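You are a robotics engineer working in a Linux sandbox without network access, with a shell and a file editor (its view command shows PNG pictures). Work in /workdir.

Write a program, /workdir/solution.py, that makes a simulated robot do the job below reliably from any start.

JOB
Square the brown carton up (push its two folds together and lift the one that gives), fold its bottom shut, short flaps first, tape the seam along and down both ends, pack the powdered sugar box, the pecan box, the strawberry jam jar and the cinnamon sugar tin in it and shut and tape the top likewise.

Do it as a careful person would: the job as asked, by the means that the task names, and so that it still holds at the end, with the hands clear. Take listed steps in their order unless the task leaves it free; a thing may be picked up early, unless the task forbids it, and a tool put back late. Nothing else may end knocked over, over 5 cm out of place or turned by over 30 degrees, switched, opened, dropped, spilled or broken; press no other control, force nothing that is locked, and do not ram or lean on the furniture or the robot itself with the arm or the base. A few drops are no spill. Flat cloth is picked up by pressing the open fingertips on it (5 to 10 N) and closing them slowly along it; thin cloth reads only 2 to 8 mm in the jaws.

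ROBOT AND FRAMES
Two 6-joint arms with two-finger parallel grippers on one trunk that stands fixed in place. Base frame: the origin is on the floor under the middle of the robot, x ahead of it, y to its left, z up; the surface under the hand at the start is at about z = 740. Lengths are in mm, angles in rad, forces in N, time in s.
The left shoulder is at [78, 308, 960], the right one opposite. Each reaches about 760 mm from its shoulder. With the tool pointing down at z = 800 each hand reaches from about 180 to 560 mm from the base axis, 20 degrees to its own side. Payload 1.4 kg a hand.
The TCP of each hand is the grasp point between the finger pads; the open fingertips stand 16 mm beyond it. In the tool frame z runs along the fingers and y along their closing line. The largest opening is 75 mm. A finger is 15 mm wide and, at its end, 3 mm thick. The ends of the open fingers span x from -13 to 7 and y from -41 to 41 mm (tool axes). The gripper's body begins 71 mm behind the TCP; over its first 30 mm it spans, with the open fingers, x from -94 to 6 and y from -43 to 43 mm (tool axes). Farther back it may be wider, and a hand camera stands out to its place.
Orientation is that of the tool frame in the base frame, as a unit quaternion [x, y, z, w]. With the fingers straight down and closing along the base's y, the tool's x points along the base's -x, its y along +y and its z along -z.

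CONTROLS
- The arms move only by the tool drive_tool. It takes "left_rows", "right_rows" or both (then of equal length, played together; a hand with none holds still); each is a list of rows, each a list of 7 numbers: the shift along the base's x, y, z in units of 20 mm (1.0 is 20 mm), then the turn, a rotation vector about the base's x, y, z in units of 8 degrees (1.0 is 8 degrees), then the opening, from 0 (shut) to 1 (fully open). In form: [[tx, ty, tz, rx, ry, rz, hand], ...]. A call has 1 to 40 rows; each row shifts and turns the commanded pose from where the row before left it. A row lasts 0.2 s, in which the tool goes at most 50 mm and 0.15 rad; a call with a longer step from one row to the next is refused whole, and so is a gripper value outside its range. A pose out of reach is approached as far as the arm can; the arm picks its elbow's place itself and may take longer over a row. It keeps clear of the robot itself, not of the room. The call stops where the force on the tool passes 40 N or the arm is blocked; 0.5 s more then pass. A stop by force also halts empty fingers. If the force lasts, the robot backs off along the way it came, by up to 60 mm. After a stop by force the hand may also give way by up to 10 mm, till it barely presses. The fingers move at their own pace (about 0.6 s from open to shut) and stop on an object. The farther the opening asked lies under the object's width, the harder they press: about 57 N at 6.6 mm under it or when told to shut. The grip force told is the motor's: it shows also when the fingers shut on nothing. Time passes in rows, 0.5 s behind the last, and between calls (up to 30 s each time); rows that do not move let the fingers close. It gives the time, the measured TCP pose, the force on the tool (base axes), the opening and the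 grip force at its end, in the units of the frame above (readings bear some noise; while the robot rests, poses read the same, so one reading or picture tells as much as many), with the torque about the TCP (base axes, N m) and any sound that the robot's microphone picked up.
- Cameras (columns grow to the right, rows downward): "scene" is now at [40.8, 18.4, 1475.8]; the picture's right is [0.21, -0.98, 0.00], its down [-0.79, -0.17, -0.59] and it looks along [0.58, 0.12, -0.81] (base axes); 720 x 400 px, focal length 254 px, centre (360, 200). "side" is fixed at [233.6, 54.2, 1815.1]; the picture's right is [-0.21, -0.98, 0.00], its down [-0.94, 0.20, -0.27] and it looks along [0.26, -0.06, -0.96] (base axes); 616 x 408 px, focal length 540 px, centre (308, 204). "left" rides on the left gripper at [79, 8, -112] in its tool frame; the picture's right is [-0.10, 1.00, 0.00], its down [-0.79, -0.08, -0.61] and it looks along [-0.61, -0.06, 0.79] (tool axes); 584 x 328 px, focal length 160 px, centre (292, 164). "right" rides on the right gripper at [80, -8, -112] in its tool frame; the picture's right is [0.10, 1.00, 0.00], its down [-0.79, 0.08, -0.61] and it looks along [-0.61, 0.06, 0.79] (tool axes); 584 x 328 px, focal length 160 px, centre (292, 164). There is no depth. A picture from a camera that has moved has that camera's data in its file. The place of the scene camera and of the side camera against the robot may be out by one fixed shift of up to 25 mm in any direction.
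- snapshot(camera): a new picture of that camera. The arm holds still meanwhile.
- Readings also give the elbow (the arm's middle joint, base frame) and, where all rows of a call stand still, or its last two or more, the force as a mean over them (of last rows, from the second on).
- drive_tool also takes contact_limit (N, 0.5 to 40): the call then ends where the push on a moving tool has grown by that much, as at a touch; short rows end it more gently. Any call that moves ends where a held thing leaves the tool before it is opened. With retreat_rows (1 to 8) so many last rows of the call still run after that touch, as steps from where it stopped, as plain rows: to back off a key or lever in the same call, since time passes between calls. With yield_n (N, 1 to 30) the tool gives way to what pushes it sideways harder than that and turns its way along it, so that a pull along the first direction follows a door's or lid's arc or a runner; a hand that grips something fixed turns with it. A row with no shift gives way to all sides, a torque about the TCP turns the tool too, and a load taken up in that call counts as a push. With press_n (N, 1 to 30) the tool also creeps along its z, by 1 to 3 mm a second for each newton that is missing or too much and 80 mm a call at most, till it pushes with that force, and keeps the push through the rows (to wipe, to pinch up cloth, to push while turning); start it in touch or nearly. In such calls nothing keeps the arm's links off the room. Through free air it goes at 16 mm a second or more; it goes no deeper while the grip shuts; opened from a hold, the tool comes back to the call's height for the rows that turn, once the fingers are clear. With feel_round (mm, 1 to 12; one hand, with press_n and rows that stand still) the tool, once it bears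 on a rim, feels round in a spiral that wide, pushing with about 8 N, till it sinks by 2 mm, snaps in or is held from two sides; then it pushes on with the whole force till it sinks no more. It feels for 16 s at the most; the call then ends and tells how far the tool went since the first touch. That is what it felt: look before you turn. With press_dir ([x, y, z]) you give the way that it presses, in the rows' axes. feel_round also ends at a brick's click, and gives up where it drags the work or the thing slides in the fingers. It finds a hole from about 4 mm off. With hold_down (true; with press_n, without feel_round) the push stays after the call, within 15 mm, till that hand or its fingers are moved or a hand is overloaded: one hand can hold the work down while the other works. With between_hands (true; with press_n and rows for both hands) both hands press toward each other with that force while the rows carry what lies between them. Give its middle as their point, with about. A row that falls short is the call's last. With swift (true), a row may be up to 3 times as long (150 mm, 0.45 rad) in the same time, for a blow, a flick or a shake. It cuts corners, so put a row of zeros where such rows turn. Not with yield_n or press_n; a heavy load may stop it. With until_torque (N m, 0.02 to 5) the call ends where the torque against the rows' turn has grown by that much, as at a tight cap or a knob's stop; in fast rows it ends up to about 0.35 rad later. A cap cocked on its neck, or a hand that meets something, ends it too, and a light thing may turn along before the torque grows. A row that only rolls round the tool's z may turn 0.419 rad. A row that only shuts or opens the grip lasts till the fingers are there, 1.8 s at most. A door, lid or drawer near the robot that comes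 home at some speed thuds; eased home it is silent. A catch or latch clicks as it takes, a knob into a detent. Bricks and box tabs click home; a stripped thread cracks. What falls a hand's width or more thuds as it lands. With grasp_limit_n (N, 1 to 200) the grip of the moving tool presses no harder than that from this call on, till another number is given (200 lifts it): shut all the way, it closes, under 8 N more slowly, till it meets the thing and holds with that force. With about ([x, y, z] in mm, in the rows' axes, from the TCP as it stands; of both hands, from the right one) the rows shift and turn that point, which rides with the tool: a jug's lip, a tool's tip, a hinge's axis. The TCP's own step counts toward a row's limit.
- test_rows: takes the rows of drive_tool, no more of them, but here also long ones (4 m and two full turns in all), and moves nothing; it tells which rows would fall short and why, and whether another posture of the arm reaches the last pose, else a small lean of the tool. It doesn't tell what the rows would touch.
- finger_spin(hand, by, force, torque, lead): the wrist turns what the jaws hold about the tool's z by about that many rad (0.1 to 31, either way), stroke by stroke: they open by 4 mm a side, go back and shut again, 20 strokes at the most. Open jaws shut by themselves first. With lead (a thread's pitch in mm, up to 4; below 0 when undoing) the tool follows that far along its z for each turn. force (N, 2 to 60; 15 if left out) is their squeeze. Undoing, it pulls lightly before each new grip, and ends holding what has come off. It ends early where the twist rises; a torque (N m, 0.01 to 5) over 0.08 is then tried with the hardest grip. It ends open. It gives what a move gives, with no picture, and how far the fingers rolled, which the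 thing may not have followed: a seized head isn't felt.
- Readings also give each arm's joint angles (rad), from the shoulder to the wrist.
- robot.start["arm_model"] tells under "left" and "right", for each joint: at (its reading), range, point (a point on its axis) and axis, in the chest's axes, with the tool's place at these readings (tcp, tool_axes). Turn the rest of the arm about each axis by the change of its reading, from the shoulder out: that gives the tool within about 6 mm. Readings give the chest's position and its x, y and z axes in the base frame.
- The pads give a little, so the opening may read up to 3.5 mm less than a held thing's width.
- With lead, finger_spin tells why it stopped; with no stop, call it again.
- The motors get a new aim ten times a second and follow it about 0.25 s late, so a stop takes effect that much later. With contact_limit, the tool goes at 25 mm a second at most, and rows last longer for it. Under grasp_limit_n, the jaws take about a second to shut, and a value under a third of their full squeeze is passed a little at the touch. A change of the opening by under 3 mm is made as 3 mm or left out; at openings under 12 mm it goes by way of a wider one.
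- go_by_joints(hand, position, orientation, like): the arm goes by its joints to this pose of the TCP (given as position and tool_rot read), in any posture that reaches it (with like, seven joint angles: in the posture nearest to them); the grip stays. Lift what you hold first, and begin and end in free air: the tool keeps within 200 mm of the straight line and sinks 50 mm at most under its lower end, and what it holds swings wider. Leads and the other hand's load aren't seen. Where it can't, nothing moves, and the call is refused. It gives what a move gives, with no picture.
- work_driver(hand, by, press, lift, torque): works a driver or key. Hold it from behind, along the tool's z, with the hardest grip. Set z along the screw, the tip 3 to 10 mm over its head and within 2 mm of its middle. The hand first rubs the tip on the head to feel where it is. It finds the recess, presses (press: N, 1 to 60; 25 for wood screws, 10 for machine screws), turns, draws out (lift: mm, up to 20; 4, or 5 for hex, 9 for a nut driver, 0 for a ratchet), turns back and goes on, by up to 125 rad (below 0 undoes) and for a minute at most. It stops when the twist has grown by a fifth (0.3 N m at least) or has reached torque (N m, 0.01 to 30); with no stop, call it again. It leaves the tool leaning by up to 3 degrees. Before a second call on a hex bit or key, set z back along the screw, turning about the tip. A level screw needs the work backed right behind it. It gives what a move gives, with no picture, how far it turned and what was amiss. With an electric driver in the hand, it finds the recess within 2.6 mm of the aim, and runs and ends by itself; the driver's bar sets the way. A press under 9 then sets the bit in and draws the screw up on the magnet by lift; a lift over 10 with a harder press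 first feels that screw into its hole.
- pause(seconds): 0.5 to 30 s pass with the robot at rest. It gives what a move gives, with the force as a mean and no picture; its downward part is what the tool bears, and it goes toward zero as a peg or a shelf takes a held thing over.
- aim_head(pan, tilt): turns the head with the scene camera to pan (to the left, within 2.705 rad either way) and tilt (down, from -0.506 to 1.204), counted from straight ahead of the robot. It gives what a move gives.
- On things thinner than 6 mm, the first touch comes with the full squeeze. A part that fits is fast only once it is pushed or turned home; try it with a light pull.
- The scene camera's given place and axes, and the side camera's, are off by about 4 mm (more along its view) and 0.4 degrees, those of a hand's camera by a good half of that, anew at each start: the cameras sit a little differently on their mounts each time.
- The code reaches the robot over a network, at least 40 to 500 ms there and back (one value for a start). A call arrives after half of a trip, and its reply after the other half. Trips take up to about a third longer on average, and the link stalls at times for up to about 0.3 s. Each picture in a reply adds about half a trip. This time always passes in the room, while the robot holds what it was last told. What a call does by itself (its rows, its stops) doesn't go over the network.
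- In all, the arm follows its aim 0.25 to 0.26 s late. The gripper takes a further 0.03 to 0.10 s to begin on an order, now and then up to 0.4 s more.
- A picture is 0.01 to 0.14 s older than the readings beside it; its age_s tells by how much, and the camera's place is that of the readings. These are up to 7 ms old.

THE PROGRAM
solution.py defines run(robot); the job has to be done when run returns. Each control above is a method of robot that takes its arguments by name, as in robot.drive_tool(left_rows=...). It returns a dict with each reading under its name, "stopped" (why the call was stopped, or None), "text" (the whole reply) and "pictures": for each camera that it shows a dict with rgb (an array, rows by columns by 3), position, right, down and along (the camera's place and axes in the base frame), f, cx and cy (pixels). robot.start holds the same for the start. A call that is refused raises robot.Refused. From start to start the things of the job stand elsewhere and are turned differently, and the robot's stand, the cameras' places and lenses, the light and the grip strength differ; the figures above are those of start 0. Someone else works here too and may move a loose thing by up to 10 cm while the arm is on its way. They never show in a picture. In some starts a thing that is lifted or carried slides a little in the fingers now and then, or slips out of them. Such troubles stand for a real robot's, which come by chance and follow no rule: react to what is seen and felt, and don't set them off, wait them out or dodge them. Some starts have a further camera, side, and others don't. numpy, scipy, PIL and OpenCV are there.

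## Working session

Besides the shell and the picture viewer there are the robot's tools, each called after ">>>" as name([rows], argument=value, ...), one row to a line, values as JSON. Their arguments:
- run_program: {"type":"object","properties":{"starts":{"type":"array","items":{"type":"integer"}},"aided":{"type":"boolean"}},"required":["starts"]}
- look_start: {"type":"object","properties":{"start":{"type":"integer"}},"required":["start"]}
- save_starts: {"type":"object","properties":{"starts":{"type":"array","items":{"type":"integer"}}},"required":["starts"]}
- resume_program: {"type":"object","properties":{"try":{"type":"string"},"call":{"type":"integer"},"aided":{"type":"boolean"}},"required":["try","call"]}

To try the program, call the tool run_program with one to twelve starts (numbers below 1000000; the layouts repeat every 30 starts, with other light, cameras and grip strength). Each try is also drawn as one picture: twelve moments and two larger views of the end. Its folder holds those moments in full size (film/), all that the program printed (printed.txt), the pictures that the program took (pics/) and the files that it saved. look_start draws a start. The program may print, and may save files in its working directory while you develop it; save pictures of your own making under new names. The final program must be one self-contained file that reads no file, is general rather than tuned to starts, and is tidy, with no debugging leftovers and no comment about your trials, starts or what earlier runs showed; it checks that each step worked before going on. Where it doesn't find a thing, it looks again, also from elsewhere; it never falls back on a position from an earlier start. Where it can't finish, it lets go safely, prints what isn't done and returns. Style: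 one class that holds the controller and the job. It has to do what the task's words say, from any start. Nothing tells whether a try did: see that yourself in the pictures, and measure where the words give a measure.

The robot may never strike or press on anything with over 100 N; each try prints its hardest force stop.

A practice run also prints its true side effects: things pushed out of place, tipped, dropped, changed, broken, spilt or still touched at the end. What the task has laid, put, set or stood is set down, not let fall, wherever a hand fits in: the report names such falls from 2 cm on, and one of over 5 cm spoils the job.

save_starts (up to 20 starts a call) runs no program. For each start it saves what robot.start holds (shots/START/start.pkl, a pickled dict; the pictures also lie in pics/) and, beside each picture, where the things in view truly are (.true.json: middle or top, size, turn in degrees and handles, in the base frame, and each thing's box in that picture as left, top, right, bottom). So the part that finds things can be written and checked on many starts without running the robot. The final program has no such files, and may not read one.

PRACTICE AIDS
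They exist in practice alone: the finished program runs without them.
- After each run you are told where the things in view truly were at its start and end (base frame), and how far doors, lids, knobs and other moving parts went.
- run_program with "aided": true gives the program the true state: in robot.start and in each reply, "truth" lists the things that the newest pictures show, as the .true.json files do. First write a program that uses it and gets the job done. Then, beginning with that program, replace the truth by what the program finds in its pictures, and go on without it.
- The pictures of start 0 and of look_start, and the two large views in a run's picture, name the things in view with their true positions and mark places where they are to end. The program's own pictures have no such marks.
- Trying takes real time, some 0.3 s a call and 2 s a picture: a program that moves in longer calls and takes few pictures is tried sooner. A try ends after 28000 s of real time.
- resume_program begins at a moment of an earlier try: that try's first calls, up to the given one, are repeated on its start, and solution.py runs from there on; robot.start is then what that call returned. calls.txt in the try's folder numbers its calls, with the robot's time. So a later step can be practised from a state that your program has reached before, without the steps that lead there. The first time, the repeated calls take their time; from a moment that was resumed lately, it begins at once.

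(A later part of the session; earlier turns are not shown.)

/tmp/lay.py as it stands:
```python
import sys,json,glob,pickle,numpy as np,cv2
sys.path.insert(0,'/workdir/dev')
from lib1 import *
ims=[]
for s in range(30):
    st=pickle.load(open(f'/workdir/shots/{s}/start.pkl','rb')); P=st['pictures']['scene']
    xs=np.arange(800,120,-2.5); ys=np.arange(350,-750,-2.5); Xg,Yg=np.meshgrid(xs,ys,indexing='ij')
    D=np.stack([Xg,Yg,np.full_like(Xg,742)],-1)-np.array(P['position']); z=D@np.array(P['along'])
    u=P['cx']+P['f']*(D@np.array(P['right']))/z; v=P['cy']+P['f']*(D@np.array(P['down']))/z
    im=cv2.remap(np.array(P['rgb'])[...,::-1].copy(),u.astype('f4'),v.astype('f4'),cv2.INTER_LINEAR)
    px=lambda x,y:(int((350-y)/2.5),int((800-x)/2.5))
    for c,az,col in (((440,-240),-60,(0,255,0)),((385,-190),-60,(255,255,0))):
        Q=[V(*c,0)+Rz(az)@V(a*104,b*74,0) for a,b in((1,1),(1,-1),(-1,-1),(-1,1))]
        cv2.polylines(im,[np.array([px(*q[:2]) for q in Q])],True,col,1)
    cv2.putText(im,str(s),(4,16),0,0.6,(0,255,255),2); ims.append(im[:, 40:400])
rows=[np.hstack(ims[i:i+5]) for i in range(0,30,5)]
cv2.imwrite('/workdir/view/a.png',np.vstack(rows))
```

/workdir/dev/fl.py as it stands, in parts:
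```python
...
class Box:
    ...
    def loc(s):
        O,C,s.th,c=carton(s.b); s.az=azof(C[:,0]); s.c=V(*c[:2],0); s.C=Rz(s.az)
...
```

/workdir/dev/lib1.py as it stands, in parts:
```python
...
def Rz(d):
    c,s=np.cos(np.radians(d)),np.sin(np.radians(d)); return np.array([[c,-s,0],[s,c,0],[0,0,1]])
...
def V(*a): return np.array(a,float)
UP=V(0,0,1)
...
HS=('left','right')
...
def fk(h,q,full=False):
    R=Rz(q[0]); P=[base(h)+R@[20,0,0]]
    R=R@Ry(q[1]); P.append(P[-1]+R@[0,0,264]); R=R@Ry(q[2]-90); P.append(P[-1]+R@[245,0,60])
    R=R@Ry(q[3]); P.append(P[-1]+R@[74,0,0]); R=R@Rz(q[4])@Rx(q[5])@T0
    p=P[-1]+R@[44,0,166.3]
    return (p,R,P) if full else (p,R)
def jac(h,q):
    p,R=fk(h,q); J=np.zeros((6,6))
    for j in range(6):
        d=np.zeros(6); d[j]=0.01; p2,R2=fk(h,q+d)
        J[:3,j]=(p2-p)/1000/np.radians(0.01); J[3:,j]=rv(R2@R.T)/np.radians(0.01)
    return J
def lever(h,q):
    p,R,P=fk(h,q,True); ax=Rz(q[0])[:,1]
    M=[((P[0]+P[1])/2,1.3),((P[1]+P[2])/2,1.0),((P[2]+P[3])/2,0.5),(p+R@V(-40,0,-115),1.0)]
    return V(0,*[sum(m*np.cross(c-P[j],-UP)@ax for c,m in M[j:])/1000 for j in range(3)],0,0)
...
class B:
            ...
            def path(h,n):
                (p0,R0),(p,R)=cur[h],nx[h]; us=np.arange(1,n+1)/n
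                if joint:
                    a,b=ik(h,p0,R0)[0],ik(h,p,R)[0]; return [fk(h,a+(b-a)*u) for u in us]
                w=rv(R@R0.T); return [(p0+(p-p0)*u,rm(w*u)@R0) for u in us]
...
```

View /workdir/start0/pics/000_scene.png

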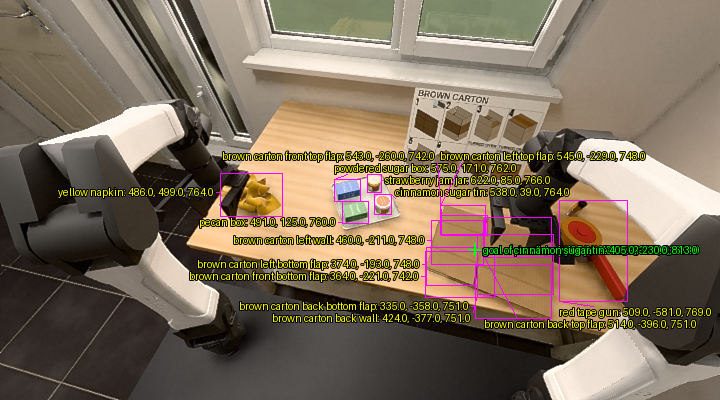

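```bash
cd /workdir; ls runs/067_start0 runs/067_start0/film; cat dev/lay.py dev/an11.py tools/dry.py tools/res.py tools/v.py dev/e4.py; cat shots/0/pics/000_scene.true.json | head -c 3500
```

```text
runs/067_start0:
calls.txt
film
film.png
pics
printed.txt
solution.py
states.pkl

runs/067_start0/film:
00_521s.png
01_521s.png
02_531s.png
03_533s.png
04_536s.png
05_539s.png
06_541s.png
07_546s.png
08_548s.png
09_550s.png
10_557s.png
11_557s.png
exec(open('/workdir/dev/lib1.py').read()+open('/workdir/dev/vis0.py').read())
import glob
def things(s):
    T={}
    for f in glob.glob(f'/workdir/shots/{s}/pics/*.true.json'):
        for t in json.load(open(f))['things']: T[t['name']]=t
    return T
if __name__=='__main__':
  tiles=[]
  for s in range(30):
    cam=loadcam(glob.glob(f'shots/{s}/pics/*scene.png')[0]); T=things(s)
    xs=np.arange(800,150,-3.3); ys=np.arange(350,-500,-3.3); G=np.stack(np.meshgrid(xs,ys,indexing='ij'),-1); uv=cam.proj(np.dstack([G,np.full(G.shape[:2],740.)])).astype('f4')
    im=cv2.remap(cam.rgb[...,::-1].copy(),uv[...,0],uv[...,1],1)
    px=lambda p:(int((350-p[1])/3.3),int((800-p[0])/3.3))
    C=Rz(-55); cv2.polylines(im,[np.array([px(V(440,-225,0)+C@V(a*104,b*74,0)) for a,b in((1,1),(1,-1),(-1,-1),(-1,1))])],True,(0,255,0),1)
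    cv2.circle(im,px((340,-40)),10,(0,0,255),1); cv2.putText(im,str(s),(3,15),0,.5,(0,255,255),1); tiles.append(im)
    t=T.get('toppings tray'); print(s,t and (t['centre'][:2],t['size'][:2],t['yaw']),[T[k]['yaw'] for k in T if 'box' in k],[k for k in T if not any(w in k for w in('carton','box','jar','tin','tray','gun'))])
  cv2.imwrite('view/a.png',np.vstack([np.hstack(tiles[i:i+6]) for i in range(0,30,6)]))
import sys; sys.path.insert(0,'/workdir/dev')
import geo
exec(open('/workdir/dev/lay.py').read().split("if __name__")[0]); exec(open('dev/tru.py').read())
def obst(T):
    O=[]; I=[t for k,t in T.items() if any(w in k for w in(' box','jar','tin'))]
    for t in I: O.append((V(*t['centre']),Rz(t['yaw']),V(*t['size'])/2))
    O.append((V(*np.mean([t['centre'][:2] for t in I],0),746),Rz(I[0]['yaw']),V(104,104,8))); return O
def dist(Q,O): return min(geo.bdist((Q-c)@R,-h,h).min() for c,R,h in O)
for s in range(30):
    T=things(s); c=T['brown carton']; O=V(*c['centre'][:2],740); Y=c['yaw']; C=Rz(Y); ob=obst(T); out=[]
    for y0 in (0,-35):
     for da in range(-45,76,15):
      for tilt in (30,38,46,54,62):
        for roll in (-90,-60,-30,0,30,60,90):
            R=tool(Y+da,tilt,camaz=Y+da+180+roll); p,_=tip(O+C@V(-108,y0,0),R); q,m=ik('left',p,R); m=min(m,ik('left',p+UP*60,R)[1])
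            if m<5: continue
            Q,N=geo.world('left',p,R,0); Q=Q[N!='tip'][::2]; cl=min(dist(Q,ob),Q[:,2].min()-740+5); L=(Q-O)@C; w=(-100-L[(abs(L[:,1])<130)&(L[:,2]<150),0]).min()
            J=jac('left',q)[:3]; off=np.linalg.norm((J/KP)@J.T@(C[:,0]*22-UP*10))*1000
            out.append((round(min(cl,20,w+15,m+5,(110-off)/2)),round(cl),round(w),round(m),round(off),y0,da,tilt,roll))
    print(s,c['centre'][:2],Y,max(out) if out else None)
"""dry.py exp.py run call cx cy az [zh] [nolong]: kinematic dry run of an experiment"""
import sys,pickle,os
sys.path.insert(0,'/workdir/dev'); os.chdir('/tmp')
import geo
from lib1 import *
src=open('/workdir/dev/lib1.py').read()+open('/workdir/dev/tru.py').read()+''.join(open('/workdir/dev/'+f).read() for f in sys.argv[1].split('+'))
S=pickle.load(open(f'/workdir/runs/{sys.argv[2]}/states.pkl','rb'))[int(sys.argv[3])]
cx,cy,az=map(float,sys.argv[4:7]); zh=float(sys.argv[7]) if len(sys.argv)>7 else 918; PAN=geo.panels(zh,len(sys.argv)<=8)
N={}; exec(src,N); B=N['B']; c=V(cx,cy,0); C=Rz(az)
def init(s,robot):
    s.__dict__.update(S); s.F=s.mem['F']; s.states={}; s.ff={h:np.zeros(6) for h in HS}; s.quiet=True; s.last={'stopped':None,'text':'','t':0,'left_grip_width':3,'right_grip_width':3,'truth':[]}
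def play(s,tag,paths,G={},hold=0,F={},**kw):
    for h,g in G.items(): s.grip[h]=g
    n=len(next(iter(paths.values()))); hh=(1e9,''); cl={h:(1e9,'') for h in paths}; mg={h:99 for h in paths}
    for i in sorted(set([*range(0,n,2),n-1])):
        for h in paths: s.qd[h]=paths[h][i]
        X={h:(*s.aim(h),max(0,s.grip[h])*75) for h in HS}; hh=min(hh,geo.handhand(X['left'],X['right']))
        if s.mem.get('Wright'):
            g=N['Gun'](None,N.get('LEAN',12)); p,R=s.aim('right'); Q=np.array([p+R@g.tl((x,y,z)) for z in (0,58) for x,y in [(33+54*np.cos(a),8+54*np.sin(a)) for a in np.arange(0,6.2,.4)]+[(132,-26),(110,-25),(110,-55)]]+[p+R@g.tl((x,y,z)) for x in range(-153,-29,20) for y in (-28,-6) for z in (18,40)])
            L=geo.world('left',*X['left'])[0][::3]; A=geo.links('left',*X['left'][:2]); d=min(np.linalg.norm(Q[:,None]-L[None],axis=2).min(),np.linalg.norm(Q[:,None]-A[None],axis=2).min()-45); hh=min(hh,(d,'gun/left'))
            if 'right' in paths: cl['right']=min(cl['right'],(min(geo.bdist((Q-c)@C,*v).min() for v in PAN.values()),'gun'))
        for h in paths: cl[h]=min(cl[h],geo.handboxes(h,*X[h],c,C,PAN)); mg[h]=min(mg[h],ik(h,*X[h][:2])[1])
    print(f'{tag:6s}',*[f'{h[0]}: ik {mg[h]:.0f} box {cl[h][0]:.0f} {cl[h][1] if cl[h][0]<15 else ""};' for h in paths],f'hh {hh[0]:.0f} {hh[1]}' if hh[0]<40 else '')
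    return s.last
B.__init__=init; B.play=play; B.settle=lambda s,*a,**k:None; B.snap=lambda s,*a:None; B.pose=lambda s,h:s.aim(h); B.q=lambda s,h:s.qd[h]; B.call=lambda s,*a,**k:s.last
N['carton']=lambda b,*a,**k:(c,np.c_[C[:,0],-UP,C[:,1]],90,c+UP*867); N['force']=lambda b,h:np.zeros(3); N['DRY']=True
N['run'](None)
import sys,pickle
# prepare dev/resume.pkl: run dir, call number in the controller's own count
S=pickle.load(open(f'/workdir/runs/{sys.argv[1]}/states.pkl','rb')); n=int(sys.argv[2])
pickle.dump(S[n],open('/workdir/dev/resume.pkl','wb')); print('ok',n)
"""v.py run n_scene [hand pics from the end]: last scene crops over the last hand pictures"""
import cv2,numpy as np,glob,sys,os
run=glob.glob(f'/workdir/runs/{sys.argv[1]}*')[0]
fs=sorted(glob.glob(run+'/pics/*.png'),key=lambda f:int(os.path.basename(f).split('_')[0]))
sc=[f for f in fs if 'scene' in f]; hd=[f for f in fs if 'left' in f[-9:] or 'right' in f[-10:]]
S=[sc[int(i)] for i in sys.argv[2].split(',') if i]; H=[hd[int(i)] for i in sys.argv[3].split(',') if i] if len(sys.argv)>3 else []
x0,y0,x1,y1=map(int,sys.argv[4].split(',')) if len(sys.argv)>4 else (250,70,470,270)
rows=[]
def lab(i,f): cv2.putText(i,os.path.basename(f)[:-4],(4,14),0,.5,(0,255,255),1); return i
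A=[lab(cv2.resize(cv2.imread(f)[y0:y1,x0:x1],(390,int(390*(y1-y0)/(x1-x0))),interpolation=cv2.INTER_CUBIC),f) for f in S]; Bq=[lab(cv2.imread(f),f) for f in H]
for L,k in((A,3),(Bq,2)):
    for i in range(0,len(L),k):
        r=np.hstack(L[i:i+k]); rows.append(np.pad(r,((0,2),(0,1170-r.shape[1]),(0,0))))
cv2.imwrite('/workdir/view/a.png',np.vstack(rows))
def grasp_pose(h,p,yaw,tmax=30):
    best=None
    for s in (0,180):
        for t in range(-tmax,tmax+1,5):
            R=Rz(yaw+90+s)@Ry(-t)@DOWN
            m=min(ik(h,p,R)[1],ik(h,p+V(0,0,90),R)[1],15)-abs(t)*0.3
            if best is None or m>best[0]: best=(m,R)
    return best[1]
def run(robot):
    b=B(robot); b.quiet=True; rng=np.random.default_rng(2); log=[]
    b.go('up',left=([330,380,960],Ry(-20)@DOWN),right=([330,-380,960],Ry(-20)@DOWN),joint=True)
    b.call('aim_head',pan=0,tilt=0.9); b.snap('scene'); T=b.truth()
    names=sorted(['pecan box','powdered sugar box'],key=lambda n:-T[n]['centre'][1])
    for h,n in zip(HS,names):
        t=T[n]; p=V(*t['centre'])+V(0,0,4); R=grasp_pose(h,p,t['yaw'])
        b.go('o',**{h:(p+V(0,0,110),R)},joint=True); b.go('o',**{h:(p+V(0,0,50),R)}); b.settle('s',h); b.go('d',**{h:(p,R)},step=12)
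        b.go('g',**{'g'+h[0]:0},grasp_limit_n=20,hold=6); print(h,n,b.last[h+'_grip_width'],b.pose(h)[1].T@(V(*b.truth()[n]['centre'])-b.pose(h)[0]))
        b.go('u',**{h:(p+V(0,0,120),R)}); b.go('up',**{h:([330,380 if h=='left' else -380,960],Ry(-20)@DOWN)},joint=True)
    b.snap('scene','left','right')
    for k in range(60):
        G={}
        for h,sg in (('left',1),('right',-1)):
            while True:
                p=np.array([rng.uniform(300,540),sg*rng.uniform(150,480),rng.uniform(880,1100)])
                R=Rz(rng.uniform(-70,70))@Ry(-rng.uniform(-10,90))@DOWN@Rz(rng.uniform(-100,100))
                if k%2:
                    p,R=fk(h,b.qd[h]+rng.normal(size=6)*6)
                if ik(h,p,R)[1]>5 and p[2]>880 and abs(p[1])>140 and (p+R@CAMP[h])[2]>860: break
            G[h]=(p,R)
        q0=dict(b.qd)
        b.go('',joint=True,step=40,ang=0.12,hold=3,**G); T=b.truth()
        for h,n in zip(HS,names):
            if n in T: log.append(dict(h=h,q0=q0[h],q=b.q(h),pose=b.pose(h),t=T[n],w=b.last[h+'_grip_width']))
    print(len(log)); pickle.dump(log,open('log.pkl','wb'))
{"time_s": 0.0, "things": [{"name": "brown carton", "centre": [454.0, -240.0, 742.0], "size": [200.0, 111.0, 4.0], "yaw": -102.0, "tilt": 0, "foot_top_z": [740.0, 743.0]}, {"name": "powdered sugar box", "centre": [575.0, 171.0, 762.0], "size": [50.0, 80.0, 36.0], "yaw": -152.0, "tilt": 0, "foot_top_z": [744.0, 780.0], "box": [334, 179, 360, 201]}, {"name": "brown carton inside", "top": [405.0, -230.0, 813.0], "size": [188.0, 128.0], "yaw": -102.0}, {"name": "pecan box", "centre": [491.0, 125.0, 760.0], "size": [48.0, 76.0, 32.0], "yaw": -152.0, "tilt": 0, "foot_top_z": [744.0, 776.0], "box": [342, 201, 368, 223]}, {"name": "strawberry jam jar", "centre": [622.0, 85.0, 766.0], "size":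 [50.0, 50.0, 44.0], "yaw": -152.0, "tilt": 0, "foot_top_z": [744.0, 788.0], "box": [367, 174, 381, 192]}, {"name": "cinnamon sugar tin", "centre": [538.0, 39.0, 764.0], "size": [55.0, 55.0, 40.0], "yaw": -152.0, "tilt": 0, "foot_top_z": [744.0, 784.0], "box": [374, 194, 391, 214]}, {"name": "brown carton front bottom flap", "centre": [364.0, -221.0, 742.0], "handles": [[344.0, -184.0, 742.0]], "moves": "turns", "axis": [0.21, 0.98, 0.0], "pivot": [399.0, -229.0, 742.0], "now": 0.0, "shut_open": [90.0, 0.0], "box": [425, 251, 494, 297]}, {"name": "brown carton left bottom flap", "centre": [374.0, -193.0, 748.0], "handles": [[343.0, -209.0, 749.0]], "moves": "turns", "axis": [-0.21, -0.98, 0.03], "pivot": [409.0, -200.0, 748.0], "now": 0.0, "shut_open": [90.0, 0.0], "box": [426, 247, 477, 285]}, {"name": "brown carton back bottom flap", "centre": [335.0, -358.0, 751.0], "handles": [[302.0, -384.0, 751.0]], "moves": "turns", "axis": [-0.21, -0.98, 0.0], "pivot": [370.0, -366.0, 751.0], "now": 0.0, "shut_open": [90.0, 0.0], "box": [475, 265, 551, 318]}, {"name": "brown carton left wall", "centre": [460.0, -211.0, 748.0], "moves": "turns", "axis": [-0.98, 0.21, 0.0], "pivot": [445.0, -279.0, 749.0], "now": 2.0, "shut_open": [90.0, 0.0], "box": [431, 220, 483, 264]}, {"name": "brown carton back wall", "centre": [424.0, -377.0, 751.0], "moves": "turns", "axis": [-0.98, 0.21, 0.0], "pivot": [403.0, -475.0, 749.0], "now": 178.0, "shut_open": [90.0, 0.0], "box": [477, 234, 553, 294]}, {"name": "brown carton left top flap", "centre": [545.0, -229.0, 748.0], "handles": [[572.0, -235.0, 748.0]], "moves": "turns", "axis": [0.21, 0.98, -0.03], "pivot": [511.0, -222.0, 748.0], "now": 0.0, "shut_open": [90.0, 0.0], "box": [440, 205, 485, 234]}, {"name": "brown carton front top flap", "centre":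 [543.0, -260.0, 742.0], "handles": [[570.0, -265.0, 742.0]], "moves": "turns", "axis": [-0.21, -0.98, 0.0], "pivot": [508.0, -252.0, 742.0], "now": 0.0, "shut_open": [90.0, 0.0], "box": [441, 215, 487, 235]}, {"name": "yellow napkin", "centre": [486.0, 499.0, 764.0], "corners": [[426.0, 423.0, 741.0], [474.0, 381.0, 745.0], [576.0, 560.0, 749.0], [487.0, 633.0, 740.0]], "top_z": 820.0, "own_corners": [[453.0, 529.0, 741.0], [474.0, 381.0, 745.0], [515.0, 525.0, 799.0], [494.0, 623.0, 729.0]], "lies_open": 0.22, "box": [220, 173, 282, 216]}, {"name": "brown carton back top flap", "centre": [514.0, -396.0, 751.0], "handles": [[540.0, -402.0, 751.0]], "moves": "turns", "axis": [0.21, 0.98, 0.0], "pivot": [479.0, -389.0, 751.0], "now": 0.0, "shut_open": [90.0, 0.0], "box": [484, 217, 551, 257]}, {"name": "red tape gun", "centre": [509.0, -581.0, 769.0], "size": [307.0, 125.0, 58.0], "yaw": 13.0, "tilt": 0, "foot_top_z": [740.0, 798.0], "handles": [[421.0, -619.0, 769.0]], "box": [559, 200
```

```bash
cd /workdir; ls runs | tr '\n' ' '; ls runs/*/log.pkl; for f in an2 an3 an4; do echo "== $f"; cat dev/$f.py | cut -c1-220; done; cat dev/vis0.py
```

```text
003_start0 004_start0 005_start0 005_start1 006_start0 007_start0 008_start0 009_start0 010_start0 011_start23 011_start9 012_start0 013_start0 014_start0 015_start0 016_start0 017_start0 018_start0 019_start0 020_start0 021_start0 022_start0 023_start0 024_start0 025_start0 026_start0 027_start0 028_start0 029_start0 030_start0 031_start0 032_start0 033_start0 034_start0 035_start0 036_start0 037_start0 038_start0 039_start0 040_start0 041_start0 042_start0 043_start0 044_start0 045_start0 046_start0 047_start0 048_start0 049_start0 050_start0 051_start0 052_start0 052_start45 052_start7 053_start0 054_start0 055_start0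 056_start0 057_start0 058_start0 059_start0 060_start0 061_start0 062_start0 063_start0 064_start0 065_start0 066_start0 067_start0 068_start0 runs/005_start0/log.pkl
runs/005_start1/log.pkl
runs/011_start23/log.pkl
runs/011_start9/log.pkl
== an2
import sys,pickle; sys.path.insert(0,'/workdir/dev')
from lib1 import *
np.set_printoptions(precision=3)
def lever(h,q):
    """gravity moment about each joint, in units of hand-mass x metres"""
    p,R,P=fk(h,q,True); com=p+R@V(-40,0,-115); J=jac(h,q); ax=J[3:].T
    O=[base(h),P[0],P[1],P[2],P[3],P[3]]
    M=[((P[0]+P[1])/2,1.3,1),((P[1]+P[2])/2,1.0,2),((P[2]+P[3])/2,0.5,3),(com,1.0,5)]
    return np.array([sum(m*np.cross(c-O[j],-UP)@ax[j]/1000 for c,m,k in M if j<=k) for j in range(6)])
X=[];E=[];S=[];ID=[];Q=[]
for st in (0,7,45):
    L=pickle.load(open(f'runs/052_start{st}/id.pkl','rb'))
    for h in HS:
        qc=np.array([l[h][0] for l in L]); q=np.array([l[h][1] for l in L]); s=np.sign(np.diff(qc,axis=0,prepend=qc[:1]))
        for i in range(len(L)):
            if i%9: X.append(lever(h,q[i])); E.append(qc[i]-q[i]); S.append(s[i]); ID.append((st,h)); Q.append(q[i])
X,E,S,Q=map(np.array,(X,E,S,Q))
for j in range(6):
    A=np.c_[S[:,j],S[:,j]*np.abs(X[:,j]),X[:,j],np.ones(len(X))] if j else np.c_[S[:,j],S[:,j]*np.abs(X[:,1])]
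    w=np.linalg.lstsq(A,E[:,j],rcond=None)[0]; print(j,w,'rms',(A@w-E[:,j]).std().round(2),'range',X[:,j].min().round(2),X[:,j].max().round(2))
i=[k for k,d in enumerate(ID) if d==(0,'left')][24:40]
print(np.c_[Q[i,1:4],S[i,1:4],E[i,1:4]].round(2))
== an3
import sys,json,glob; sys.path.insert(0,'/workdir/dev')
from lib1 import *
G=[]
for st in range(30):
    for f in glob.glob(f'shots/{st}/pics/*.true.json'):
        T=json.load(open(f)); T=T if isinstance(T,list) else T.get('things',T)
        g=[t for t in T if 'gun' in t['name']]
        if g: G.append((st,*g[0]['centre'][:2],g[0]['yaw'])); break
print(len(G)); G=np.array(G); print(G.round().astype(int).tolist())
for lean in (-30,-20,-10,0,10,20,30):
  o=[]
  for side in (-20,-10,0,10,20):
    m=[]
    for st,x,y,yaw in G:
        C=Rz(yaw); R=C@Rx(side)@Ry(-lean)@frame(-UP,V(1,0,0)); p=V(x,y,740)+C@V(-70,-17,29)
        m.append(ik('right',p,R)[1])
    o.append(f'{min(m):.0f}/{np.median(m):.0f}')
  print('lean',lean,o)
== an4
import sys; sys.path.insert(0,'/workdir/dev')
exec(open('dev/lib1.py').read()+open('dev/tru.py').read()+open('dev/fl.py').read()+open('dev/gun.py').read())
K=Box.__new__(Box)
for az,c in ((-64,(440,-227)),(-80,(440,-227))):
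  K.c=V(*c,0); K.C=Rz(az)
  for top in (924,855):
    for lean in (0,25):
      g=Gun(None,lean); print(az,top,lean)
      for X,z,psi in ((115,-55,30),(115,11,30),(50,11,0),(-50,11,-30),(-115,11,-55),(-115,-55,-55),(-115,-55,-35)):
        p,R=g.at(K,X,top+z,psi); q,m=ik('right',p,R)
        if top==924 or m<15: print('    ',X,z,psi,p.round(),q.round(),round(m))
import cv2
from scipy.ndimage import map_coordinates
from scipy.optimize import least_squares
class Cam:
    def __init__(s,d):
        s.p=np.array(d['position'],float); R=np.c_[d['right'],d['down'],d['along']]; u,_,vt=np.linalg.svd(R); s.R=u@vt
        s.f=d['f']; s.c=V(d['cx'],d['cy']); s.rgb=d['rgb']
    def proj(s,X,p=None,R=None):
        Y=(np.asarray(X,float)-(s.p if p is None else p))@(s.R if R is None else R)
        return Y[...,:2]/np.maximum(Y[...,2:],1)*s.f+s.c-0.5
    def ray(s,uv):
        uv=(np.asarray(uv,float)+0.5-s.c)/s.f; return np.concatenate([uv,np.ones_like(uv[...,:1])],-1)@s.R.T
    def onz(s,uv,z):
        d=s.ray(uv); return s.p+d*((z-s.p[2])/d[...,2:])
def loadcam(f):
    d=json.load(open(f[:-4]+'.json')); d['rgb']=cv2.imread(f)[...,::-1].copy(); return Cam(d)
def flat_segs():
    S=[]
    def line(*p): S.extend(zip(p,p[1:]))
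    for g in (1,-1):
        line((-100,g*127.2,3.8),(40,g*127.2,3.8))
        line((40,g*127.2,12.5),(240,g*127.2,12.5),(240,g*55.6,12.5),(40,g*55.6,12.5),(40,g*127.2,12.5))
        line((-100,g*51.8,7.6),(40,g*51.8,12.5))
        line((-100,g*127.2,3.8),(-100,0,3.8)); line((240,g*55.6,12.5),(240,0,12.5))
    return np.array(S,float)
def draw(cam,segs,sc=2,col=(0,255,0),im=None):
    if im is None: im=cv2.resize(cam.rgb[...,::-1],None,fx=sc,fy=sc,interpolation=cv2.INTER_CUBIC)
    for a,b in segs:
        X=a+(b-a)*np.linspace(0,1,12)[:,None]; X=X[((X-cam.p)@cam.R)[:,2]>15]
        if len(X)>1: cv2.polylines(im,[np.int32(((cam.proj(X)+0.5)*sc-0.5)*8)],False,col,1,cv2.LINE_AA,3)
    return im
```

```bash
cd /workdir; cat dev/an1.py | cut -c1-240; cat > dev/an12.py <<'E'
import sys,pickle; sys.path.insert(0,'/workdir/dev')
from lib1 import *
np.set_printoptions(precision=2)
for st in (23,9):
    L=pickle.load(open(f'runs/011_start{st}/log.pkl','rb'))
    for h in HS:
        D=[l for l in L if l['h']==h]
        if len(D)<15: continue
        Q=np.array([l['q'] for l in D]); S=np.sign(Q-np.array([l['q0'] for l in D])); C=np.array([l['t']['centre'] for l in D])
        Lv=np.array([lever(h,q) for q in Q])
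        def tau6(q):
            p,R,P=fk(h,q,True); J=jac(h,q); com=p+R@V(-40,0,-115); t=lever(h,q)
            for j in (4,5): t[j]=np.cross(com-P[3],-UP)@J[3:,j]/1000
            return t
        Tq=np.array([tau6(q) for q in Q])
        def fit(cols):
            def res(x):
                r=[]
                for q,s,t,c in zip(Q,S,Tq,C):
                    d=np.zeros(6); k=3
                    for n in cols:
                        d=d+x[k:k+6]*{'off':1,'dir':s,'grav':t*V(1,2,3,5,10,10),'sg':np.tanh(t/0.02)}[n]; k+=6
                    p,R=fk(h,q+d); r.append(p+R@x[:3]-c)
                return np.r_[np.ravel(r),x[3:]*0.5]
            o=least_squares(res,np.zeros(3+6*len(cols)),loss='soft_l1'); r=res(o.x)[:3*len(Q)].reshape(-1,3)
            print(st,h,len(Q),cols,'rms',r.std(0),'x',o.x[:3],*[o.x[3+6*i:9+6*i] for i in range(len(cols))])
        for cols in ([],['off'],['grav'],['sg'],['off','grav'],['off','sg'],['off','dir']): fit(cols)
E
python3 dev/an12.py
```

```text
import sys,pickle; sys.path.insert(0,'/workdir/dev')
from lib1 import *
np.set_printoptions(precision=2)
for st in (0,7,45):
    L=pickle.load(open(f'runs/052_start{st}/id.pkl','rb'))
    for h in HS:
        qc=np.array([l[h][0] for l in L]); q=np.array([l[h][1] for l in L]); e=qc-q; s=np.sign(np.diff(qc,axis=0,prepend=qc[:1]))
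        print(st,h)
        for k in range(7):
            i=np.arange(k*9+1,k*9+9); fr=[];of=[];sd=[]
            for j in range(6):
                a=e[i,j][s[i,j]>0]; b=e[i,j][s[i,j]<0]; fr.append((a.mean()-b.mean())/2); of.append((a.mean()+b.mean())/2); sd.append(max(a.std(),b.std()))
            if st==0 or k in(0,4): print('  ',k,'fr',np.array(fr),'off',np.array(of),'sd',np.array(sd))Traceback (most recent call last):
  File "/workdir/dev/an12.py", line 27, in <module>
    for cols in ([],['off'],['grav'],['sg'],['off','grav'],['off','sg'],['off','dir']): fit(cols)
                                                                                        ~~~^^^^^^
  File "/workdir/dev/an12.py", line 25, in fit
    o=least_squares(res,np.zeros(3+6*len(cols)),loss='soft_l1'); r=res(o.x)[:3*len(Q)].reshape(-1,3)
      ^^^^^^^^^^^^^
NameError: name 'least_squares' is not defined
```

```bash
cd /workdir; sed -i '2a from scipy.optimize import least_squares' dev/an12.py; python3 dev/an12.py
```

```text
23 left 60 [] rms [1.84 2.13 3.04] x [ 2.61 -0.3   1.94]
23 left 60 ['off'] rms [1.53 2.05 2.81] x [2.13 0.38 2.1 ] [ 0.55 -0.44  0.79 -0.65 -1.47  0.  ]
23 left 60 ['grav'] rms [1.81 2.23 3.  ] x [ 1.31 -0.4   0.51] [ 0.    0.12  0.23 -0.79 -1.12  0.52]
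23 left 60 ['sg'] rms [1.78 2.16 3.1 ] x [ 1.44 -0.34  1.9 ] [-0.   -0.2   0.42 -0.11  0.03  1.54]
23 left 60 ['off', 'grav'] rms [1.29 1.97 2.75] x [2.42 0.69 4.54] [ 0.59 -1.69  1.31 -0.87 -1.59 -0.  ] [-0.    0.52 -0.22  1.39  3.05  0.43]
23 left 60 ['off', 'sg'] rms [1.41 2.04 2.83] x [2.17 0.7  3.39] [ 0.66 -0.39  0.49 -0.8  -1.77 -0.  ] [ 0.   -0.39  0.49  0.2   0.62  1.62]
23 left 60 ['off', 'dir'] rms [1.56 1.56 2.67] x [2.16 0.47 2.04] [ 0.55 -0.5   0.91 -0.76 -1.41 -0.  ] [-0.18 -0.   -0.14 -0.08 -0.16  0.41]
23 right 60 [] rms [143.86 171.8  132.82] x [-39.6  133.16 201.12]
23 right 60 ['off'] rms [101.56 109.53  97.34] x [ 51.12 -55.05 -36.01] [ 42.91  58.34 -40.67  -7.13  19.17  -0.  ]
23 right 60 ['grav'] rms [152.61 205.88  83.59] x [-299.61  215.84  157.2 ] [  -0.      2.36    1.65  102.92  133.64 2452.71]
23 right 60 ['sg'] rms [115.25 165.84 105.13] x [-255.41  183.   -127.71] [ -0.    51.54  -5.29  40.29  62.32 528.57]
23 right 60 ['off', 'grav'] rms [ 92.6  110.53  69.16] x [ 18.48 -27.34 -26.44] [  41.2    81.34 -132.89    2.2     7.95    0.  ] [  0.   -10.96  48.42  10.38 -66.69   0.58]
23 right 60 ['off', 'sg'] rms [109.62  99.25  92.45] x [ 70.23 -57.08  46.44] [ 46.9   19.08  -7.66 -41.74   5.05   0.  ] [ 0.   19.08 -7.66 27.37 -3.72 34.3 ]
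23 right 60 ['off', 'dir'] rms [ 88.6  105.37  83.41] x [ 43.89 -28.48  -7.48] [ 39.07  56.75 -35.77 -13.77  20.24  -0.  ] [-7.14 -7.44 -1.81  0.24  0.06  3.69]
9 left 60 [] rms [4.96 5.4  7.37] x [18.7  -2.06 13.29]
9 left 60 ['off'] rms [4.01 4.6  6.02] x [12.16 -0.79  8.84] [-1.1   2.3  -1.31  2.49  1.84 -0.  ]
9 left 60 ['grav'] rms [3.16 4.76 6.13] x [13.73 -1.73 17.69] [ 0.   -0.35  0.11  5.2   8.02  0.  ]
9 left 60 ['sg'] rms [3.8  4.57 6.64] x [14.2  -1.34 11.71] [-0.    0.86  0.16  1.03  0.62  3.68]
9 left 60 ['off', 'grav'] rms [3.54 4.66 5.  ] x [12.44 -1.68 11.9 ] [-0.95  2.57 -3.17  2.05  1.75  0.  ] [ 0.   -0.79  1.15  2.    2.18 -0.13]
9 left 60 ['off', 'sg'] rms [3.93 4.48 6.01] x [12.39 -0.81  9.59] [-1.14  1.09 -0.67  2.17  1.93 -0.  ] [ 0.    1.08 -0.67  0.56 -0.16  0.28]
9 left 60 ['off', 'dir'] rms [3.99 4.05 5.76] x [12.9  -1.29  8.12] [-0.82  2.28 -1.2   2.11  1.66  0.  ] [-0.39 -0.31  0.06  0.02  0.01 -0.25]
9 right 60 [] rms [2.46 3.23 5.01] x [ 0.84 -0.37 13.18]
9 right 60 ['off'] rms [2.1  2.82 4.01] x [-1.1  -1.57 11.7 ] [ 0.69  1.08 -0.96  1.58 -1.13  0.  ]
9 right 60 ['grav'] rms [2.26 2.99 4.26] x [-1.1  -0.82 14.33] [-0.   -0.08  0.13  2.06  1.07 -0.06]
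9 right 60 ['sg'] rms [2.31 2.86 4.47] x [-0.47 -0.74 11.45] [-0.    0.55 -0.    0.53 -0.32  0.01]
9 right 60 ['off', 'grav'] rms [1.77 3.01 3.36] x [-1.16 -0.77 12.19] [ 0.8   1.69 -2.34  1.56 -1.59 -0.  ] [ 0.   -0.41  0.69  0.97 -0.55  0.13]
9 right 60 ['off', 'sg'] rms [1.91 2.86 4.  ] x [-1.01 -1.24 11.78] [ 0.77  0.52 -0.46  1.23 -1.4  -0.  ] [-0.    0.52 -0.46  0.41 -0.3   0.35]
9 right 60 ['off', 'dir'] rms [2.23 2.04 3.76] x [-1.06 -1.05 11.62] [ 0.7   1.2  -1.12  1.74 -1.18  0.  ] [-0.32 -0.15  0.12 -0.07 -0.24  0.39]
```

```bash
cd /workdir; cat >> dev/lay.py <<'E'
E
cat > dev/lays.py <<'E'
import sys,glob,json; sys.path.insert(0,'/workdir/dev')
from lib1 import *
def things(s):
    T={}
    for f in glob.glob(f'/workdir/shots/{s}/pics/*.true.json'):
        for t in json.load(open(f))['things']: T[t['name']]=t
    return T
def layout(s):
    T=things(s); t=T['brown carton left top flap']; b=T['brown carton left bottom flap']
    if 'brown carton' in T: O=V(*T['brown carton']['centre'][:2],740); Y=T['brown carton']['yaw']
    else:
        d=V(*t['pivot'])-V(*b['pivot']); Y=np.degrees(np.arctan2(d[1],d[0]))-90; O=(V(*t['pivot'])+V(*b['pivot']))/2+Rz(Y)@V(30,0,0); O[2]=740
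    I={k:t for k,t in T.items() if any(w in k for w in(' box','jar','tin'))}
    g=T.get('red tape gun'); tr=T.get('toppings tray')
    return dict(O=O,Y=Y,items=I,gun=g and (V(*g['centre'][:2],740),g['yaw']),tray=(V(*np.mean([t['centre'][:2] for t in I.values()],0),740),next(iter(I.values()))['yaw']),other={k:t for k,t in T.items() if not any(w in k for w in('carton',' box','jar','tin','tray','gun'))})
if __name__=='__main__':
    for s in range(30):
        L=layout(s); C=Rz(L['Y']); O=L['O']; loc=lambda p:((p-O)@C)[:2].round()
        tc=L['tray'][0]; cor=np.array([loc(tc+Rz(L['tray'][1])@V(a*100,b*100,0)) for a in np.linspace(-1,1,11) for b in np.linspace(-1,1,11)]); m=abs(cor[:,1])<130
        it=max([loc(V(*t['centre']))[0]+35 for t in L['items'].values() if abs(loc(V(*t['centre']))[1])<165],default=-999)
        gg=None
        if L['gun']: G=np.array([loc(L['gun'][0]+Rz(L['gun'][1])@V(*p,0)) for p in [(-153,-6),(-80,-6),(33,62),(70,50),(-5,50),(143,-30)]]); gg=G[:,0].min()
        lf=O+C@V(-100,0,0); rf=O+C@V(240,0,0)
        print(s,O[:2],round(L['Y']),'dL',round(np.hypot(*(lf[:2]-[60,300]))),'dR',round(np.hypot(*(rf[:2]-[60,-300]))),'trayX',cor[m,0].max() if m.any() else None,'itemX',it,'gunX',gg,[(k,t['centre'][:2]) for k,t in L['other'].items()])
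E
python3 dev/lays.py
```

```text
0 [ 454. -240.] -102 dL 606 dR 386 trayX -218.0 itemX -255.0 gunX 247.0 [('yellow napkin', [486.0, 499.0])]
1 [ 504.2 -113.9] -116 dL 586 dR 339 trayX -257.0 itemX -274.0 gunX None []
2 [ 414. -271.] -99 dL 600 dR 379 trayX -191.0 itemX -228.0 gunX None [('yellow napkin', [436.0, 499.0])]
3 [520. -86.] -83 dL 532 dR 490 trayX -189.0 itemX -218.0 gunX None [('yellow napkin', [536.0, 549.0])]
4 [ 471. -225.] -74 dL 575 dR 502 trayX -147.0 itemX -164.0 gunX None [('yellow napkin', [486.0, 449.0])]
5 [ 489. -123.] -111 dL 570 dR 346 trayX -135.0 itemX -172.0 gunX None [('yellow napkin', [486.0, 549.0])]
6 [ 514. -141.] -69 dL 544 dR 544 trayX -122.0 itemX -182.0 gunX None [('yellow napkin', [536.0, 599.0])]
7 [530. -87.] -92 dL 554 dR 462 trayX -129.0 itemX -164.0 gunX None [('yellow napkin', [536.0, 599.0])]
8 [ 556. -266.] -108 dL 707 dR 464 trayX -200.0 itemX -217.0 gunX None [('yellow napkin', [486.0, 499.0])]
9 [ 487. -318.] -119 dL 712 dR 385 trayX -201.0 itemX -252.0 gunX None [('yellow napkin', [486.0, 449.0])]
10 [ 451. -147.] -108 dL 549 dR 326 trayX -176.0 itemX -201.0 gunX None []
11 [ 445. -210.] -90 dL 562 dR 413 trayX -230.0 itemX -253.0 gunX 270.0 [('yellow napkin', [486.0, 549.0])]
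12 [ 496. -242.] -88 dL 618 dR 480 trayX -150.0 itemX -169.0 gunX 270.0 [('yellow napkin', [486.0, 549.0])]
13 [ 404. -111.] -104 dL 484 dR 289 trayX -205.0 itemX -217.0 gunX None []
14 [ 405. -114.] -118 dL 510 dR 234 trayX -179.0 itemX -195.0 gunX None []
15 [ 491. -155.] -90 dL 558 dR 441 trayX -121.0 itemX -140.0 gunX None [('yellow napkin', [536.0, 599.0])]
16 [ 428. -101.] -83 dL 467 dR 399 trayX -216.0 itemX -254.0 gunX None [('yellow napkin', [436.0, 649.0])]
17 [ 508. -287.] -74 dL 646 dR 558 trayX -289.0 itemX -299.0 gunX None [('yellow napkin', [536.0, 449.0])]
18 [ 442. -270.] -98 dL 615 dR 406 trayX -204.0 itemX -223.0 gunX None [('yellow napkin', [486.0, 499.0])]
19 [ 495.2 -153.9] -116 dL 602 dR 336 trayX -187.0 itemX -270.0 gunX None [('yellow napkin', [486.0, 549.0])]
20 [ 483. -237.] -68 dL 588 dR 537 trayX -130.0 itemX -163.0 gunX None [('yellow napkin', [486.0, 499.0])]
21 [ 431. -176.] -63 dL 506 dR 488 trayX -200.0 itemX -235.0 gunX None []
22 [ 470. -240.] -97 dL 610 dR 420 trayX -203.0 itemX -233.0 gunX None [('yellow napkin', [486.0, 449.0])]
23 [ 507.4 -242.9] -109 dL 656 dR 408 trayX -102.0 itemX -132.0 gunX None []
24 [ 451. -249.] -92 dL 598 dR 427 trayX -123.0 itemX -157.0 gunX None [('yellow napkin', [486.0, 499.0])]
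25 [ 411. -289.] -85 dL 597 dR 436 trayX -252.0 itemX -273.0 gunX 243.0 [('yellow napkin', [436.0, 499.0])]
26 [ 520. -248.] -122 dL 691 dR 366 trayX -190.0 itemX -275.0 gunX 183.0 [('yellow napkin', [536.0, 449.0])]
27 [ 523. -211.] -115 dL 657 dR 384 trayX -193.0 itemX -210.0 gunX None [('yellow napkin', [536.0, 549.0])]
28 [ 405. -300.] -83 dL 601 dR 444 trayX -218.0 itemX -237.0 gunX 261.0 [('yellow napkin', [436.0, 499.0])]
29 [ 499. -149.] -74 dL 542 dR 511 trayX -260.0 itemX -294.0 gunX None [('yellow napkin', [536.0, 649.0])]
```

```bash
cd /workdir; python3 dev/lay.py >/dev/null; echo ok
```

```text
ok
```

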